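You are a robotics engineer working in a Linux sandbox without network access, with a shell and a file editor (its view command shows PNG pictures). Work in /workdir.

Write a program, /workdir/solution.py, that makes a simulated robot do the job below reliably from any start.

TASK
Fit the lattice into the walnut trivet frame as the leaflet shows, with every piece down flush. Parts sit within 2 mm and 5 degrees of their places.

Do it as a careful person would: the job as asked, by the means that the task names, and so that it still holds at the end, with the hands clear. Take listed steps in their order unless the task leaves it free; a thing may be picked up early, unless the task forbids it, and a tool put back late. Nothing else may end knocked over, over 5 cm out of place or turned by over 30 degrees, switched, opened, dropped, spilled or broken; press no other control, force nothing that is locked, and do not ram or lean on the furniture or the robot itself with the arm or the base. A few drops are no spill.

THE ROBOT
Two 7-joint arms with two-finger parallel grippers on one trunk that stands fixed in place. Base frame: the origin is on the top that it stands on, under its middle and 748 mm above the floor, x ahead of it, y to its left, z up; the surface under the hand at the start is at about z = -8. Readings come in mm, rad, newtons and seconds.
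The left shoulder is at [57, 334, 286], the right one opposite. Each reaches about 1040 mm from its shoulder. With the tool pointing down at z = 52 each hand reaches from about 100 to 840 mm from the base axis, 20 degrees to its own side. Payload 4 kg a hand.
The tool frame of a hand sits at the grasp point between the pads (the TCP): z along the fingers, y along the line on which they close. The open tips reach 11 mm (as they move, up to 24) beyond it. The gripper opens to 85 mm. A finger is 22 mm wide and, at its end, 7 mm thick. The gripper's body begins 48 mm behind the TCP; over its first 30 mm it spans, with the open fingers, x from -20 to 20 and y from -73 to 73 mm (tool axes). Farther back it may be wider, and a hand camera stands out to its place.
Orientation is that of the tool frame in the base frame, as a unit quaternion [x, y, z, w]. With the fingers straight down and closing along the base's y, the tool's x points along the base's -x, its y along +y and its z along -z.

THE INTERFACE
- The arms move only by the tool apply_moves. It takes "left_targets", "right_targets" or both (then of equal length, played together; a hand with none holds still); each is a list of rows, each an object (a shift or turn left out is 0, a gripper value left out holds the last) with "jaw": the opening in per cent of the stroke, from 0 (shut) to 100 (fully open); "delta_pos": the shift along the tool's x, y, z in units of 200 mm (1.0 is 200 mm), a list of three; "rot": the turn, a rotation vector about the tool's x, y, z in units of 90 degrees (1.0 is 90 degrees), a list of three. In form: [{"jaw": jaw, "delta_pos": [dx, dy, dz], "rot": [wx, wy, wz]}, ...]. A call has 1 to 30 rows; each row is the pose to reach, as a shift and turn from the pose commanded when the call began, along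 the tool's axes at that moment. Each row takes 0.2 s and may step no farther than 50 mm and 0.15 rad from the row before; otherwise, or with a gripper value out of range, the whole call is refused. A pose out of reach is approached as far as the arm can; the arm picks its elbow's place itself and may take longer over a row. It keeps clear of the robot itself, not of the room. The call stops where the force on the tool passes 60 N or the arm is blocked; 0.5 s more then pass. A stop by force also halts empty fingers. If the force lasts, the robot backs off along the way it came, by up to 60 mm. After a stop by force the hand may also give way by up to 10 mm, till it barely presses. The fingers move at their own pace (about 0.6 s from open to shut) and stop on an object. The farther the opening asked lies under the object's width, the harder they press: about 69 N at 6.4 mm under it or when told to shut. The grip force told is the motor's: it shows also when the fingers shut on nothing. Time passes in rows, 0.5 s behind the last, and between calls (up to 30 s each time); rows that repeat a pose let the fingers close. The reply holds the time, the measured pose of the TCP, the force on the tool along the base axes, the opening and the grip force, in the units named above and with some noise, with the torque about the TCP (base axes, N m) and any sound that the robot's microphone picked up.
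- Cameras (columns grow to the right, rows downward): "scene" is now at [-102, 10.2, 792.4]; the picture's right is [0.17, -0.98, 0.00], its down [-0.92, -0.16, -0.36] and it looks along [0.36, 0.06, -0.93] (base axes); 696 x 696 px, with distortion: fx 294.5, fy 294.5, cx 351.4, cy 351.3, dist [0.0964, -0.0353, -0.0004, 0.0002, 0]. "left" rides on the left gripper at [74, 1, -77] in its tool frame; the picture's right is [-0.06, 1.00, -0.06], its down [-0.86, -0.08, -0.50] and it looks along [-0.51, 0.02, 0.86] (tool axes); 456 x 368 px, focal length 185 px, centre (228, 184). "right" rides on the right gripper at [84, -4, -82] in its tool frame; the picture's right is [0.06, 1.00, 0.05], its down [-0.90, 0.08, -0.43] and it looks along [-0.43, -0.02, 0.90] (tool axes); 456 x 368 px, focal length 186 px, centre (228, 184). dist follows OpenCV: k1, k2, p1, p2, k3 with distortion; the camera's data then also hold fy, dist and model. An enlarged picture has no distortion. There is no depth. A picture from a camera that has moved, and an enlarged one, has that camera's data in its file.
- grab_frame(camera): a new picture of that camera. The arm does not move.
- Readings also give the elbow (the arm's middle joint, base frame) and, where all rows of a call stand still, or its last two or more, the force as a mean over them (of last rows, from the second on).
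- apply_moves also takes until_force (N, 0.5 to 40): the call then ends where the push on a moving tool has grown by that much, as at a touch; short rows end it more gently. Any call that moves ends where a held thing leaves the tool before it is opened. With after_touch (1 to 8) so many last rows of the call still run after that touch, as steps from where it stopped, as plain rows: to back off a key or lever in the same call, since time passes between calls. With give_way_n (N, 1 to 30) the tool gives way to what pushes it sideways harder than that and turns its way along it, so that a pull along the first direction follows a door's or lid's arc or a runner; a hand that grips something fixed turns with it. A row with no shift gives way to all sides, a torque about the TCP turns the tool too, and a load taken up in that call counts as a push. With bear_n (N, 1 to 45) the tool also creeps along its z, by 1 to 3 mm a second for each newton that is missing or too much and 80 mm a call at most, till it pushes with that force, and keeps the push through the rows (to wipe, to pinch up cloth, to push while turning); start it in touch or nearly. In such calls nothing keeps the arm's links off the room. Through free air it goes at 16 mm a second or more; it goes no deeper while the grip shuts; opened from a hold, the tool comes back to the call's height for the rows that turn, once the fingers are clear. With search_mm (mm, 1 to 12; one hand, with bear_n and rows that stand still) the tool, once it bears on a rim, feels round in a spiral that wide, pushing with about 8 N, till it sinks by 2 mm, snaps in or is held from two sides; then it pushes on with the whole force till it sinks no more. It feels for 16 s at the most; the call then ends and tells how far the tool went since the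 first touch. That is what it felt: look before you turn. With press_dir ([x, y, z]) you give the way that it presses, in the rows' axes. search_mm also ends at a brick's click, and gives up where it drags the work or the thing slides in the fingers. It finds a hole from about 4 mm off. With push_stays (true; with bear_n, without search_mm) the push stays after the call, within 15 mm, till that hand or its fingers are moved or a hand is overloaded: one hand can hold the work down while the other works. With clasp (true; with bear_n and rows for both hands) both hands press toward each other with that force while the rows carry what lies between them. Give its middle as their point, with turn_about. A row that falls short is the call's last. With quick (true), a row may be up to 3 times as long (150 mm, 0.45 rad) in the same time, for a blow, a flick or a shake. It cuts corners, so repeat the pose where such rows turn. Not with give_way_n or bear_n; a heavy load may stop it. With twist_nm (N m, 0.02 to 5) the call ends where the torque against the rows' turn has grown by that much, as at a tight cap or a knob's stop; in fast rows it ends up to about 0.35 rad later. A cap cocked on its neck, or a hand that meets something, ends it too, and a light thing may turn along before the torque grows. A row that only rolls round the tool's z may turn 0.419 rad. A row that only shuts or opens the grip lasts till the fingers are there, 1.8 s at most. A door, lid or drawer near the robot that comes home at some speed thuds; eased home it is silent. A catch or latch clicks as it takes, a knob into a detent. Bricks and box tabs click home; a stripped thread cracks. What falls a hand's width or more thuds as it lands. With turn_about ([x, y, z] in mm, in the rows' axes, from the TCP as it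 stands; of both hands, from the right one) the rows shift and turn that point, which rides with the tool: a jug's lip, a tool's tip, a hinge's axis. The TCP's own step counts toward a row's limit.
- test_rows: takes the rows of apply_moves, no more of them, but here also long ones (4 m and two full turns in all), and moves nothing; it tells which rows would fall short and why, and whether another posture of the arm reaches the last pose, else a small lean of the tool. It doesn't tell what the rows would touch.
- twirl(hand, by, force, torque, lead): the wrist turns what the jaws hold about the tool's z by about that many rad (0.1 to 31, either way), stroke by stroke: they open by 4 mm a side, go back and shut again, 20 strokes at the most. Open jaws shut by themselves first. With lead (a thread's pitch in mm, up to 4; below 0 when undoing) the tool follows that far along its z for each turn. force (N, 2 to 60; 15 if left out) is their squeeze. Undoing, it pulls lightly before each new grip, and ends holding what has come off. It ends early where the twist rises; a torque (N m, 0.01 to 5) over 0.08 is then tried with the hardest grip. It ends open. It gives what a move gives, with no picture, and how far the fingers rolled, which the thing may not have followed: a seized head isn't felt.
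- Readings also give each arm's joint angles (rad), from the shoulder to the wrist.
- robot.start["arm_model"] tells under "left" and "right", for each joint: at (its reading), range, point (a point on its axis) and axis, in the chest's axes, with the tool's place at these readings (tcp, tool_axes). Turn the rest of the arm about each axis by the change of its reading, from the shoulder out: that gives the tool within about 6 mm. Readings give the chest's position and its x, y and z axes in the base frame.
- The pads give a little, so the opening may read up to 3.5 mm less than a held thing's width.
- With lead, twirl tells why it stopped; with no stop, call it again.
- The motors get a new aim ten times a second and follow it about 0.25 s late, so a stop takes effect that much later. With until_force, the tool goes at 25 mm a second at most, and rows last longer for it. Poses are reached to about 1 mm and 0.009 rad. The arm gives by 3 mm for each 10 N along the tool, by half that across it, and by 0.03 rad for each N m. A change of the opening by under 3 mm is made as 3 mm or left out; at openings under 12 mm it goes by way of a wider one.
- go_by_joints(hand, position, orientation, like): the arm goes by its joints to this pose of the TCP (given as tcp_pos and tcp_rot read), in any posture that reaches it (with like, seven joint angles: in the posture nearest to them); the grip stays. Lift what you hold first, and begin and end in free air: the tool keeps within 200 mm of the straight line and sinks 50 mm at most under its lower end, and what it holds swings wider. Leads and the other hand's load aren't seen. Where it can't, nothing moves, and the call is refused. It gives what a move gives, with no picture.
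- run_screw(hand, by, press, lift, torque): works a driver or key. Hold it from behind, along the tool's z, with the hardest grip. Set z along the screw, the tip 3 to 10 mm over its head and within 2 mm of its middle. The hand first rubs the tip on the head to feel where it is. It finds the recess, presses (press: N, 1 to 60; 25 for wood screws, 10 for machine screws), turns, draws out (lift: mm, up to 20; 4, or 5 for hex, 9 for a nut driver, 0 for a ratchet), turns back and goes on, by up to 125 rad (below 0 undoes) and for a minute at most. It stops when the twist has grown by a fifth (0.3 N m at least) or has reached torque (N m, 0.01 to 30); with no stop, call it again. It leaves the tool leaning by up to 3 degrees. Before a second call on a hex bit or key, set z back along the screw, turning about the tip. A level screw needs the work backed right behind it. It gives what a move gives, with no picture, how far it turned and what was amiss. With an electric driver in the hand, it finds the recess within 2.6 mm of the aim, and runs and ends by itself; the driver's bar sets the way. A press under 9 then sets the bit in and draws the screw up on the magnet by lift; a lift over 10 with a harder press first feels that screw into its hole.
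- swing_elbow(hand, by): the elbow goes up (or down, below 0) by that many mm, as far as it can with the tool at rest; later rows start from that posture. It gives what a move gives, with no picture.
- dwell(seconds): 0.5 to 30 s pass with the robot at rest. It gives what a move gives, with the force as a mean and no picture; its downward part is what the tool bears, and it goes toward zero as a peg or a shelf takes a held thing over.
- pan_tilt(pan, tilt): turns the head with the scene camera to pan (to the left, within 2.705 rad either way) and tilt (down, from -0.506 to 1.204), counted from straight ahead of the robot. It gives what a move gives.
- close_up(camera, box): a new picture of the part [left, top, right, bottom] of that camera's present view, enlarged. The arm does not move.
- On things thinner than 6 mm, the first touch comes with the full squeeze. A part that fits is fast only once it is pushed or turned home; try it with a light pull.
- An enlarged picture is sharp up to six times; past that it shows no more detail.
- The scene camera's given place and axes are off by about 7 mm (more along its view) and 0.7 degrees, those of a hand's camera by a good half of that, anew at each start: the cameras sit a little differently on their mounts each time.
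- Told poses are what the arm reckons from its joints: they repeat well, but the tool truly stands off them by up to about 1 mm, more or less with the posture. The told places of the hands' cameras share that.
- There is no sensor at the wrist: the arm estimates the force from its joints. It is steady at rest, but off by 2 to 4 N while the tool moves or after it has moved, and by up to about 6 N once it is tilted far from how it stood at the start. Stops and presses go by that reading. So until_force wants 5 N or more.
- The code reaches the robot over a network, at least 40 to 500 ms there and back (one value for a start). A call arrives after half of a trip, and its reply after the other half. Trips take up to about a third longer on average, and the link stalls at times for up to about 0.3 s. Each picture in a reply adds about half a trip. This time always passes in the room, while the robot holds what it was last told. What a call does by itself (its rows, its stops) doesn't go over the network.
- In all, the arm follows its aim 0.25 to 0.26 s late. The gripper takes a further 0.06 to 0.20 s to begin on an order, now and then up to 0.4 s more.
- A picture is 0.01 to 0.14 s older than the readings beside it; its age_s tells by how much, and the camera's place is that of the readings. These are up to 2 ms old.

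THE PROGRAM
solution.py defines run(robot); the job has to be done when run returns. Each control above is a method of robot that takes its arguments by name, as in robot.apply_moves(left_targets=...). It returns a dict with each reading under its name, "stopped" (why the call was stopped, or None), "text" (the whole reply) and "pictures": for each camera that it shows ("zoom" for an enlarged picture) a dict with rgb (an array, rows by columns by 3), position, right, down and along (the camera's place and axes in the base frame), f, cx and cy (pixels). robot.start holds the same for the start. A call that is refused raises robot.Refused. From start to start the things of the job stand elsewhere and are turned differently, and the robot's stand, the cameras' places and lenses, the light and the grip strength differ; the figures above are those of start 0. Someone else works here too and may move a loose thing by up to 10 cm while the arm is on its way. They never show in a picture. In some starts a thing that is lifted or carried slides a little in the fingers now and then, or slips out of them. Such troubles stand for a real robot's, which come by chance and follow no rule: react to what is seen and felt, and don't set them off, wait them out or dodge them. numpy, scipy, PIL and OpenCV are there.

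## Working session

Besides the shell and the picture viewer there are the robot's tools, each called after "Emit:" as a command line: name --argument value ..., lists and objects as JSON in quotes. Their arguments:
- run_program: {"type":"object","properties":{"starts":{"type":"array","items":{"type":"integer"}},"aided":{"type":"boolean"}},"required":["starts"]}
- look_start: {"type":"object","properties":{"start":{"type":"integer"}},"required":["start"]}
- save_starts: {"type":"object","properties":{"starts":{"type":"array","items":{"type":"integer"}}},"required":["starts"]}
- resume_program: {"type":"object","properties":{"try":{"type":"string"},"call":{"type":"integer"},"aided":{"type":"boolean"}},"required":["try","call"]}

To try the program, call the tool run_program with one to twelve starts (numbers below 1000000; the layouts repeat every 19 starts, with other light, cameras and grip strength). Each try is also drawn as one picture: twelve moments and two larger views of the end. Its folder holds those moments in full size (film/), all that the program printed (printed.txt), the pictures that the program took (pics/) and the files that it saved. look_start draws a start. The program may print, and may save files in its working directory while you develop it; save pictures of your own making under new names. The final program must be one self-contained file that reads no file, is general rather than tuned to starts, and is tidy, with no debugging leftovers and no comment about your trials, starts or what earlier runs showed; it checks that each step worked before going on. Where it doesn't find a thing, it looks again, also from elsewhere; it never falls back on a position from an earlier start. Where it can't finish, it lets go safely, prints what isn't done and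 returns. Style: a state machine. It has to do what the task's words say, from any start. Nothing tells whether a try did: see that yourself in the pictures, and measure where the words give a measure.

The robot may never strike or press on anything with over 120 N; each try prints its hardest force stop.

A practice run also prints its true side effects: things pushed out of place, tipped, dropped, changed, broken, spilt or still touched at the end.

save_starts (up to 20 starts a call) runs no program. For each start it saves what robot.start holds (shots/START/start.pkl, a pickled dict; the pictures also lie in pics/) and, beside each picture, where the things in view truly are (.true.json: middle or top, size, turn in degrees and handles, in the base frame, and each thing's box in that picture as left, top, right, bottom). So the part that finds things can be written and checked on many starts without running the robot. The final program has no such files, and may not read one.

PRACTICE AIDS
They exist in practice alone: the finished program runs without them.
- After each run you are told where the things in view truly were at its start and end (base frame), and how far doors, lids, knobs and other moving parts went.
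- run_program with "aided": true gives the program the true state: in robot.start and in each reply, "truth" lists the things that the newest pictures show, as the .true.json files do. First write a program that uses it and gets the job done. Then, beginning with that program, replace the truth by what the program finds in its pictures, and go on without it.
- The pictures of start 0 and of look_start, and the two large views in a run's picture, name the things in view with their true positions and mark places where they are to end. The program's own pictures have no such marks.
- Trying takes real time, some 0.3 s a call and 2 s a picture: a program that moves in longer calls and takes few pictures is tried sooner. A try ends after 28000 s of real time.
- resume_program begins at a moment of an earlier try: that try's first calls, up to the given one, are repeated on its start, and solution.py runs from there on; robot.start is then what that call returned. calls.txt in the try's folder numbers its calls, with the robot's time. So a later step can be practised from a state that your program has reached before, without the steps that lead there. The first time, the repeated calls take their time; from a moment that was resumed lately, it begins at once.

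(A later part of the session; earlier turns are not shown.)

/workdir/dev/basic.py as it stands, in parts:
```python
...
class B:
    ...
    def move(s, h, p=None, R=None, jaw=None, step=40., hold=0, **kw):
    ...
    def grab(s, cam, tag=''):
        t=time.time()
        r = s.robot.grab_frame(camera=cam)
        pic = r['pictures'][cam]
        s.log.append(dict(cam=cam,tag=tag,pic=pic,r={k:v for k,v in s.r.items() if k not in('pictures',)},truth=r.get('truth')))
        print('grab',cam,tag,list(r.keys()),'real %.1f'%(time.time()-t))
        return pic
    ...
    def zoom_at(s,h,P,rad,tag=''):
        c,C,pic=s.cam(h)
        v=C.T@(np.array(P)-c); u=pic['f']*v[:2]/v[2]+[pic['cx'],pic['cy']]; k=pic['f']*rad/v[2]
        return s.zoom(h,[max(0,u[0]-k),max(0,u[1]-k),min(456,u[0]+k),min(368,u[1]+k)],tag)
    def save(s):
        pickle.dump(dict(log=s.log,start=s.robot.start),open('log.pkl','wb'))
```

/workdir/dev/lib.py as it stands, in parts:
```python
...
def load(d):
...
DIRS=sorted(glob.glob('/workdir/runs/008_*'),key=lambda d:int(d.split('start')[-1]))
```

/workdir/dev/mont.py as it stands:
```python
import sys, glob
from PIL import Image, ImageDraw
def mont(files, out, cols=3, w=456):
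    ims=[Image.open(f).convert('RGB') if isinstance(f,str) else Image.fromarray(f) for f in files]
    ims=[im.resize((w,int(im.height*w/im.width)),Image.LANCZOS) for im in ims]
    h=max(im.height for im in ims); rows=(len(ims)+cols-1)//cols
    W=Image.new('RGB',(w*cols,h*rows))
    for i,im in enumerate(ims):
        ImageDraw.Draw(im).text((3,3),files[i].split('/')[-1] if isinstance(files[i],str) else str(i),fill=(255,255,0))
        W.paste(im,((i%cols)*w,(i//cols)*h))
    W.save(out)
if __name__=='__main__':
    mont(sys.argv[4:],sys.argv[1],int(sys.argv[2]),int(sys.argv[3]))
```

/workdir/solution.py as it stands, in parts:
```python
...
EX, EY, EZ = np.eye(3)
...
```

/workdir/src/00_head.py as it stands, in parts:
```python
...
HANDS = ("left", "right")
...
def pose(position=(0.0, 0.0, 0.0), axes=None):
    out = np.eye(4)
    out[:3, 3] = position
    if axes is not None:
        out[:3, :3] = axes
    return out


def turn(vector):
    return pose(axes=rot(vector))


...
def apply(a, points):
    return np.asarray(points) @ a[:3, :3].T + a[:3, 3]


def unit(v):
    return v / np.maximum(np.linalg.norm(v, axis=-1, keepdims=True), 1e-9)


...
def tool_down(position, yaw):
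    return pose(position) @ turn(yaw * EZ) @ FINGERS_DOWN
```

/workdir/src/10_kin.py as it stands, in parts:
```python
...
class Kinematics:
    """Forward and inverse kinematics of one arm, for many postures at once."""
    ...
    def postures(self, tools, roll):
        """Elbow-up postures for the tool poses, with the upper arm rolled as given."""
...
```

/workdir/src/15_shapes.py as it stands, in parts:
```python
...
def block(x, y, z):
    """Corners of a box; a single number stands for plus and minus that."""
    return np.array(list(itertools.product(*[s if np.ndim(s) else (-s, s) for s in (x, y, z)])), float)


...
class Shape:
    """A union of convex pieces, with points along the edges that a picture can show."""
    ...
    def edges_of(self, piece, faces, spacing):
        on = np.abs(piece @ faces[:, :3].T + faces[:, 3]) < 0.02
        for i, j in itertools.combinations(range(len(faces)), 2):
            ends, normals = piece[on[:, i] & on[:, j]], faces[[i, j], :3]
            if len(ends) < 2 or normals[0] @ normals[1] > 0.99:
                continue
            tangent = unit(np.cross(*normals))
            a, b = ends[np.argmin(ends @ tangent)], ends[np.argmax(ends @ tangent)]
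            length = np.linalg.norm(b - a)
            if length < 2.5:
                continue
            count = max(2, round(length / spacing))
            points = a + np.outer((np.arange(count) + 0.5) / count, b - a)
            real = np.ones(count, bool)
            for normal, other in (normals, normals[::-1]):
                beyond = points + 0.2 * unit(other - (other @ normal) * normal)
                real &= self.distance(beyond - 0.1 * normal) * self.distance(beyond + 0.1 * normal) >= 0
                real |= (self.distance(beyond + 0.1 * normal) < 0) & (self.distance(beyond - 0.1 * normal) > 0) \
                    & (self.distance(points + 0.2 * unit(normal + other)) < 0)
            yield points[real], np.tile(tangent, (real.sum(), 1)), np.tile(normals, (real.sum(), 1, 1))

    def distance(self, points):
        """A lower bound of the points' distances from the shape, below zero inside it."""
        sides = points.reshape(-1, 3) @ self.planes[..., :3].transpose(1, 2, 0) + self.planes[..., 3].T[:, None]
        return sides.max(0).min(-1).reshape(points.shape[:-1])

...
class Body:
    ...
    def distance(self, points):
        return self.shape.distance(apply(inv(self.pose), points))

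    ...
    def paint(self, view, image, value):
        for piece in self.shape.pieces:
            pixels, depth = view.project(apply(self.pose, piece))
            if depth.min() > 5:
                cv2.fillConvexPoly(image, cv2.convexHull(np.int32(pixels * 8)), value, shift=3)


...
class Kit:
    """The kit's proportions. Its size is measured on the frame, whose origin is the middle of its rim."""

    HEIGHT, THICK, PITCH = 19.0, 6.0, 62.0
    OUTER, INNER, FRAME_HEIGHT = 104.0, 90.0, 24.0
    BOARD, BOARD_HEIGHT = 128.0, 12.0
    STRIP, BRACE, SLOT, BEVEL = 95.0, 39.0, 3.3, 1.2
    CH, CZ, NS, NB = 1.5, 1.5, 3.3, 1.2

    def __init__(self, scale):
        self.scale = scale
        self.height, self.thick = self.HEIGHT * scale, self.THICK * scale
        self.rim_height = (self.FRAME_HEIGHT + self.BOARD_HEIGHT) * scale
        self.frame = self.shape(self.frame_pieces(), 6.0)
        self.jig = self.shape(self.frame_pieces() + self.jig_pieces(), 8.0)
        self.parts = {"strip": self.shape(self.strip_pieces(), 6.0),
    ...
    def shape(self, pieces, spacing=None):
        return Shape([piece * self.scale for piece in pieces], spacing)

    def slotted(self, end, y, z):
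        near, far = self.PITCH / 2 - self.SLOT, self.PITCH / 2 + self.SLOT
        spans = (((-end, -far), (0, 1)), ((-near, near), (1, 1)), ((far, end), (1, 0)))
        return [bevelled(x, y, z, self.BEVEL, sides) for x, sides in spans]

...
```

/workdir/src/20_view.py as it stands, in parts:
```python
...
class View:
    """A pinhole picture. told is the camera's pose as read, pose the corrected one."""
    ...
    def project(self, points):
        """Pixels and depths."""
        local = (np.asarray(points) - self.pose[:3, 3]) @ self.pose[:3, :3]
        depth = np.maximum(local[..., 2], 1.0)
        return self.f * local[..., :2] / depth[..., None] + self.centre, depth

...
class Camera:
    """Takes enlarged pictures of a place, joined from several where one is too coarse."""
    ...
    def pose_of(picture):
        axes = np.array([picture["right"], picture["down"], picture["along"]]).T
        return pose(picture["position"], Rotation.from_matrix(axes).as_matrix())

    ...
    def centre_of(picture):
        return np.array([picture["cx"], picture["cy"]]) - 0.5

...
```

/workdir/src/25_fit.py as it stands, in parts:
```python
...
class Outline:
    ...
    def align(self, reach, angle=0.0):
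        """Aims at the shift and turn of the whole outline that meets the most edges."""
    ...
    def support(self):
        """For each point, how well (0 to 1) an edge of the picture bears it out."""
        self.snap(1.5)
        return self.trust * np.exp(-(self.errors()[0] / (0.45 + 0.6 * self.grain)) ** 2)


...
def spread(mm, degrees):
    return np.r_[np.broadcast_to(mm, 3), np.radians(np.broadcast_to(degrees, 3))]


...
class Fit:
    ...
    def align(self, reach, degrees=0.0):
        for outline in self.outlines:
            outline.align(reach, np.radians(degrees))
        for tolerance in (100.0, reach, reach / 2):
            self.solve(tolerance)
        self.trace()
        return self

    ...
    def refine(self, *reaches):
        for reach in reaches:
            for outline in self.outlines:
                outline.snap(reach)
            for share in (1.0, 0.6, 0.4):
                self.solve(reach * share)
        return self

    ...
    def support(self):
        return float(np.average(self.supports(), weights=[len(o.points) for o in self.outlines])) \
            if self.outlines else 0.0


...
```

View /workdir/pics/m.png

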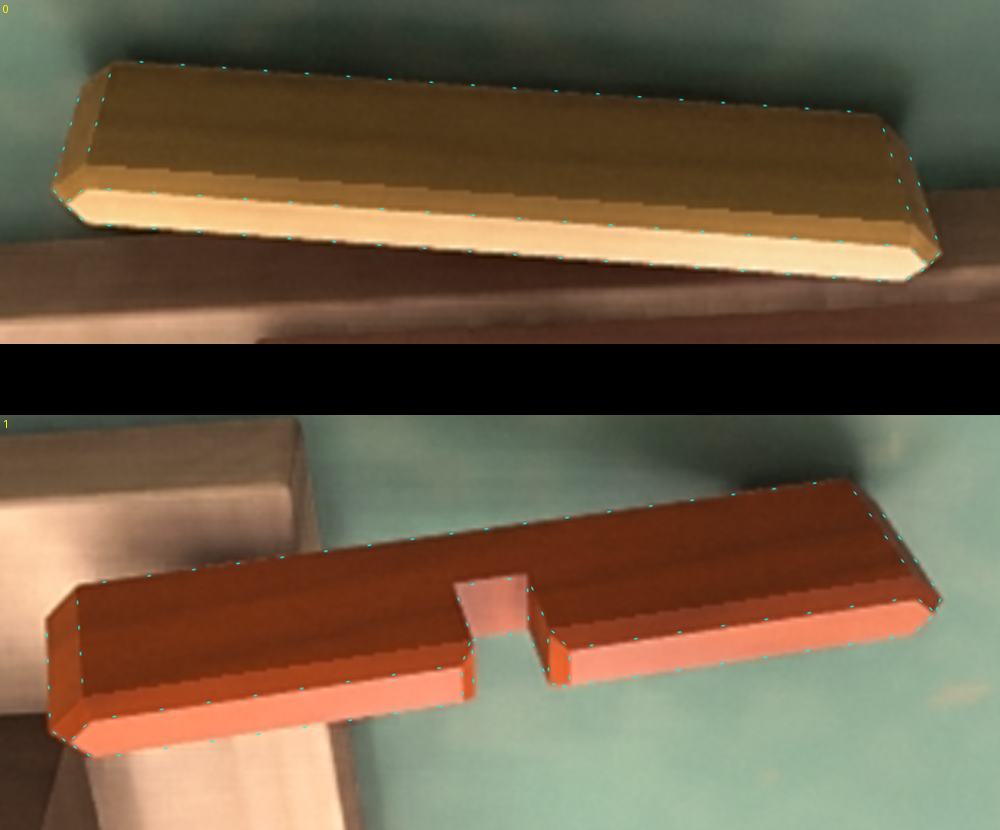

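```bash
cd /workdir && python3 - <<'EOF'
s=open('src/15_shapes.py').read()
s=s.replace("    CH, CZ, NS, NB = 1.5, 1.5, 3.3, 1.2","    TAPER, TAPER_HEIGHT = 1.0, 2.3").replace("self.CH","self.TAPER").replace("self.CZ","self.TAPER_HEIGHT").replace("self.NS","self.SLOT").replace("self.NB","self.BEVEL")
a=s.index("                beyond = points"); b=s.index("            yield points[real]")
s=s[:a]+'''                beyond = points + 0.3 * unit(other - (other @ normal) * normal)
                real &= (self.distance(beyond - 0.03 * normal) > 0) | (self.distance(beyond + 0.03 * normal) < 0)
'''+s[b:]
open('src/15_shapes.py','w').write(s)
EOF
cat >> dev/lib.py <<'EOF'
def loadcal(d):
    V,T,S=load(d); c=pickle.load(open('/workdir/dev/cal.pkl','rb'))[d]
    for k in V: V[k].pose=c['views'][k]
    return V,T,S,Kit(c['s']),c['pose']
KIND={'long lattice strip':'strip','cherry corner brace':'cherry','red notched brace':'red'}
EOF
cat > dev/t4.py <<'EOF'
from lib import *
GT={}
def feat(c):
    c=np.log(np.float32(c)+4); return np.stack([c[...,0]-c[...,1],c[...,1]-c[...,2],c[...,0]],-1)
rows=[]
for d in DIRS:
    V,T,S,kit,FP=loadcal(d); vs=list(V.values())[:3]; jig=Body(kit.jig,FP)
    dz=FP[2,3]-[t for t in T if 'frame' in t['name']][0]['foot_top_z'][1]
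    parts=[]; line=''
    for t in T:
        if t['name'] not in KIND: continue
        k=KIND[t['name']]; res=[]
        for roll in range(4):
            for pitch in ({t['tilt'],-t['tilt']} if t['tilt']<45 else {0}):
                P=pose(np.add(t['centre'],[0,0,dz]))@turn(np.radians(t['yaw'])*EZ)@turn(np.radians(pitch)*EY)@turn(roll*np.pi/2*EX)
                f=Fit(Body(kit.parts[k],P,k),vs,spread(4,(5,4,4)),[jig]).align(3,1).refine(2,1.2,.8)
                res.append((f.support(),roll,f.body))
        res.sort(key=lambda r:-r[0]); parts.append(res[0][2]); line+=' %s%d:%d %.2f/%.2f'%(k[0],t['tilt'],res[0][1],res[0][0],[r for r in res if r[1]!=res[0][1]][0][0])
    print(d[-7:],line)
    GT[d]=[(p.kind,p.pose) for p in parts]
    for v in vs:
        lab=np.zeros(v.rgb.shape[:2],np.uint8)
        jig.paint(v,lab,4); Body(kit.frame,FP).paint(v,lab,5)
        for t in T:
            if 'holder' in t['name']: Body(kit.holders['brace' in t['name']],pose([*t['centre'][:2],t['foot_top_z'][0]+dz])@turn(np.radians(t['yaw'])*EZ)).paint(v,lab,6)
        for p in parts: p.paint(v,lab,1+['strip','cherry','red'].index(p.kind))
        ring=np.zeros_like(lab); Body(Shape([block(260,260,(-37,-36))]),FP).paint(v,ring,1)
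        F=feat(cv2.blur(v.rgb,(3,3)))
        r=[np.median(F[(ring>0)&(lab==0)],0)]
        for k in range(1,7):
            m=cv2.erode(np.uint8(lab==k),np.ones((3,3)))>0; r.append(np.median(F[m],0) if m.any() else np.full(3,np.nan))
        rows.append(r)
pickle.dump(GT,open('gt.pkl','wb'))
rows=np.array(rows)
for ref,name in((None,'abs'),(0,'rel table'),(6,'rel holder')):
    print(name,'  r-g | g-b | r   (min med max)')
    for k,n in enumerate('table strip cherry red jig frame holder'.split()):
        x=rows[:,k]-(rows[:,ref] if ref is not None else 0); print('  ',n,*np.nanpercentile(x,[0,50,100],axis=0).T)
print('cherry-jig',*np.nanpercentile(rows[:,2]-rows[:,4],[0,50,100],axis=0).T)
EOF
cd dev && time python3 t4.py
```

```text
_start0  s0:0 0.89/0.89 s0:0 0.90/0.86 s180:2 0.88/0.76 s180:2 0.90/0.78 c0:2 0.86/0.86 c0:2 0.89/0.89 c0:2 0.91/0.91 c0:2 0.83/0.83 r13:0 0.85/0.78 r180:2 0.80/0.72
_start1  s0:0 0.93/0.88 s0:0 0.94/0.91 s180:2 0.88/0.76 s180:2 0.89/0.77 c0:0 0.93/0.93 c11:2 0.75/0.75 c0:2 0.92/0.92 c0:2 0.90/0.90 r0:0 0.92/0.88 r180:2 0.87/0.76
_start2  s4:0 0.97/0.91 s0:0 0.86/0.79 s180:2 0.90/0.74 s180:2 0.92/0.76 c0:2 0.94/0.94 c0:0 0.94/0.94 c10:0 0.85/0.85 c0:0 0.84/0.84 r0:0 0.90/0.86 r180:2 0.86/0.77
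_start3  s0:0 0.93/0.91 s90:3 0.81/0.69 s180:2 0.93/0.78 s180:2 0.94/0.80 c0:2 0.88/0.88 c0:0 0.86/0.86 c0:2 0.94/0.94 c0:0 0.88/0.88 r0:0 0.87/0.81 r180:2 0.80/0.70
_start4  s0:0 0.94/0.89 s0:0 0.88/0.83 s180:2 0.92/0.79 s180:2 0.93/0.81 c0:0 0.91/0.91 c0:0 0.84/0.84 c0:2 0.87/0.87 c0:2 0.93/0.93 r0:0 0.91/0.85 r180:2 0.82/0.71
_start5  s0:0 0.92/0.89 s0:0 0.90/0.88 s180:2 0.89/0.73 s180:2 0.90/0.77 c14:2 0.82/0.82 c0:0 0.88/0.88 c90:3 0.80/0.80 c90:1 0.73/0.73 r0:0 0.84/0.82 r180:2 0.83/0.74
_start6  s9:0 0.49/0.47 s4:0 0.94/0.86 s180:2 0.93/0.79 s180:2 0.89/0.75 c90:1 0.82/0.82 c90:3 0.87/0.87 c90:3 0.78/0.78 c0:2 0.83/0.83 r90:3 0.86/0.74 r180:2 0.82/0.73
_start7  s0:0 0.61/0.57 s90:1 0.84/0.72 s180:2 0.91/0.74 s180:2 0.90/0.75 c0:0 0.92/0.92 c0:2 0.82/0.82 c0:0 0.84/0.84 c0:2 0.86/0.86 r0:0 0.88/0.84 r180:2 0.84/0.72
_start8  s0:0 0.94/0.93 s0:0 0.95/0.89 s180:2 0.91/0.77 s180:2 0.92/0.78 c90:1 0.79/0.79 c0:0 0.87/0.87 c90:1 0.87/0.87 c0:2 0.95/0.95 r0:0 0.89/0.86 r180:2 0.86/0.74
start22  s0:0 0.92/0.90 s90:3 0.90/0.77 s180:2 0.91/0.76 s180:2 0.92/0.78 c0:2 0.83/0.83 c0:2 0.84/0.84 c0:0 0.93/0.93 c0:0 0.85/0.85 r0:0 0.84/0.79 r180:2 0.81/0.75
start23  s0:0 0.91/0.87 s0:0 0.87/0.83 s180:2 0.91/0.76 s180:2 0.92/0.78 c0:2 0.88/0.88 c0:0 0.79/0.79 c0:2 0.85/0.85 c0:0 0.92/0.92 r0:0 0.87/0.81 r180:2 0.83/0.73
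start27  s0:0 0.93/0.91 s0:0 0.94/0.89 s180:2 0.91/0.77 s180:2 0.92/0.79 c90:1 0.86/0.86 c0:2 0.88/0.88 c90:1 0.85/0.85 c0:0 0.92/0.92 r0:0 0.87/0.84 r180:2 0.86/0.76
abs   r-g | g-b | r   (min med max)
   table [-0.31 -0.21 -0.11] [-0.04  0.14  0.25] [3.99 4.3  4.73]
   strip [0.   0.06 0.17] [0.05 0.21 0.36] [4.2  5.01 5.46]
   cherry [0.2  0.31 0.4 ] [0.21 0.5  0.86] [4.44 4.83 5.36]
   red [0.55 0.77 1.01] [-0.08  0.37  1.18] [4.17 4.6  5.22]
   jig [0.06 0.15 0.27] [0.14 0.34 0.56] [4.62 4.92 5.28]
   frame [0.11 0.18 0.27] [-0.01  0.16  0.33] [4.14 4.48 4.92]
   holder [-0.05  0.02  0.1 ] [-0.14  0.04  0.09] [3.74 4.14 4.48]
rel table   r-g | g-b | r   (min med max)
   table [0. 0. 0.] [0. 0. 0.] [0. 0. 0.]
   strip [0.13 0.27 0.36] [-0.05  0.1   0.18] [-0.15  0.69  1.13]
   cherry [0.39 0.49 0.67] [0.2  0.37 0.62] [-0.12  0.55  0.82]
   red [0.74 0.97 1.29] [-0.04  0.21  0.95] [-0.24  0.31  0.61]
   jig [0.23 0.34 0.48] [0.05 0.21 0.35] [0.34 0.64 0.84]
   frame [0.24 0.39 0.49] [-0.09  0.    0.11] [-0.01  0.15  0.43]
   holder [0.13 0.22 0.31] [-0.2  -0.13 -0.04] [-0.41 -0.2   0.07]
rel holder   r-g | g-b | r   (min med max)
   table [-0.31 -0.22 -0.13] [0.04 0.13 0.2 ] [-0.07  0.2   0.41]
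   strip [-0.01  0.04  0.07] [0.06 0.21 0.31] [0.25 0.86 1.26]
   cherry [0.18 0.28 0.36] [0.3  0.47 0.79] [0.28 0.71 1.07]
   red [0.53 0.74 0.98] [0.06 0.32 1.11] [0.09 0.51 0.87]
   jig [0.06 0.12 0.2 ] [0.21 0.31 0.49] [0.59 0.87 0.97]
   frame [0.11 0.16 0.21] [0.05 0.12 0.27] [0.06 0.34 0.6 ]
   holder [0. 0. 0.] [0. 0. 0.] [0. 0. 0.]
cherry-jig [0.04 0.16 0.24] [-0.07  0.15  0.43] [-0.6  -0.12  0.18]
real	0m17.337s
user	0m28.573s
sys	0m0.395s
```

```bash
cd /workdir && cat src/00_head.py src/10_kin.py src/20_view.py dev/basic.py - > solution.py <<'EOF'
def run(robot):
    b=B(robot)
    K={h:Kinematics(robot.start,h) for h in HANDS}
    def gj(h,T,roll=0):
        q,ok=K[h].postures(T[None],roll)
        b.r=robot.go_by_joints(hand=h,position=T[:3,3].tolist(),orientation=Rotation.from_matrix(T[:3,:3]).as_quat().tolist(),like=q[0].tolist())
    gj('left',tool_down([330,120,150],0))
    b.move('left',jaw=20,hold=3)
    gj('right',tool_down([300,-200,230],np.radians(110))@turn(-0.95*EY))
    b.grab('right')
    b.zoom_at('right',[330,120,290],190)
    gj('left',tool_down([330,120,150],-np.pi/2))
    b.zoom_at('right',[330,120,290],190)
    b.zoom_at('right',[0,0,200],250)
    b.save()
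    import sys; sys.stdout.write('\n'*3000)
EOF
```

```text
(no output)
```

Emit:
run_program --starts '[0]'

```text
start 0: the program ran to its end; ended at 31 s after 8 calls; force stops 0; side effects: none; picture: runs/009_start0/film.png
truly, at the start (base frame, mm): long lattice strip middle [498.0, 163.0, 1.0], turned 94.0 degrees; long lattice strip middle [448.0, 364.0, 1.0], turned 110.0 degrees; long lattice strip middle [276.0, 293.0, 10.0], turned 99.0 degrees; long lattice strip middle [326.0, 301.0, 10.0], turned 99.0 degrees; cherry corner brace middle [212.0, -36.0, 1.0], turned 137.0 degrees; cherry corner brace middle [421.0, -142.0, 1.0], turned -3.0 degrees; cherry corner brace middle [231.0, -223.0, 1.0], turned -54.0 degrees; cherry corner brace middle [536.0, -317.0, 1.0], turned -175.0 degrees; red notched brace middle [237.0, -139.0, 10.0], turned -178.0 degrees; red notched brace middle [452.0, -323.0, 10.0], turned 102.0 degrees; brace holder middle [387.0, -284.0, 0.0], turned -78.0 degrees; walnut trivet frame middle [369.0, -5.0, 16.0], turned -83.0 degrees; strip holder middle [252.0, 289.0, 0.0], turned -81.0 degrees; trivet leaflet middle [642.0, 6.0, 119.0], turned -81.0 degrees
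truly, at the end (base frame, mm): long lattice strip middle [498.0, 163.0, 1.0], turned 94.0 degrees; long lattice strip middle [448.0, 364.0, 1.0], turned 110.0 degrees; long lattice strip middle [276.0, 293.0, 10.0], turned 99.0 degrees; long lattice strip middle [326.0, 301.0, 10.0], turned 99.0 degrees; cherry corner brace middle [212.0, -36.0, 1.0], turned 137.0 degrees; cherry corner brace middle [421.0, -142.0, 1.0], turned -3.0 degrees; cherry corner brace middle [231.0, -223.0, 1.0], turned -54.0 degrees; cherry corner brace middle [536.0, -317.0, 1.0], turned -175.0 degrees; red notched brace middle [237.0, -139.0, 10.0], turned -178.0 degrees; red notched brace middle [452.0, -323.0, 10.0], turned 102.0 degrees; walnut trivet frame middle [369.0, -5.0, 16.0], turned -83.0 degrees; strip holder middle [252.0, 289.0, 0.0], turned -81.0 degrees; brace holder middle [387.0, -284.0, 0.0], turned -78.0 degrees; trivet leaflet middle [642.0, 6.0, 119.0], turned -81.0 degrees
```

```bash
cd /workdir/dev && cat > t5.py <<'EOF'
from lib import *
d=sorted(glob.glob('/workdir/runs/*'))[-1]
L=pickle.load(open(d+'/log.pkl','rb'))['log']
def mk(l):
    p=l['pic']; T=Camera.pose_of(p); return View(l['cam'],T,T,p['f']*1.5,Camera.centre_of(p)*1.5,cv2.resize(p['rgb'],None,fx=1.5,fy=1.5))
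def grid(v,T,us,ws,ax):
    im=v.rgb.copy()
    for u in us:
        for w in ws:
            p=v.project(apply(T,u*ax+w*EZ))[0].astype(int); cv2.circle(im,tuple(p.tolist()),2,(255,0,0) if u==0 or w%100==0 else (0,255,255),-1)
    return np.ascontiguousarray(im[::-1,::-1])
def tl(l): return pose(l['r']['left_tcp_pos'],Rotation.from_quat(l['r']['left_tcp_rot']).as_matrix())
mont([grid(mk(L[1]),tl(L[1]),range(-50,126,25),range(-200,26,25),EX),grid(mk(L[2]),tl(L[2]),range(-75,76,25),range(-200,26,25),EY),grid(mk(L[3]),np.eye(4),range(-100,101,50),range(0,501,50),EX),grid(mk(L[0]),np.eye(4),range(-100,101,50),range(0,801,50),EX)],'/workdir/pics/m.png',2,684)
EOF
python3 t5.py
```

```text
(no output)
```

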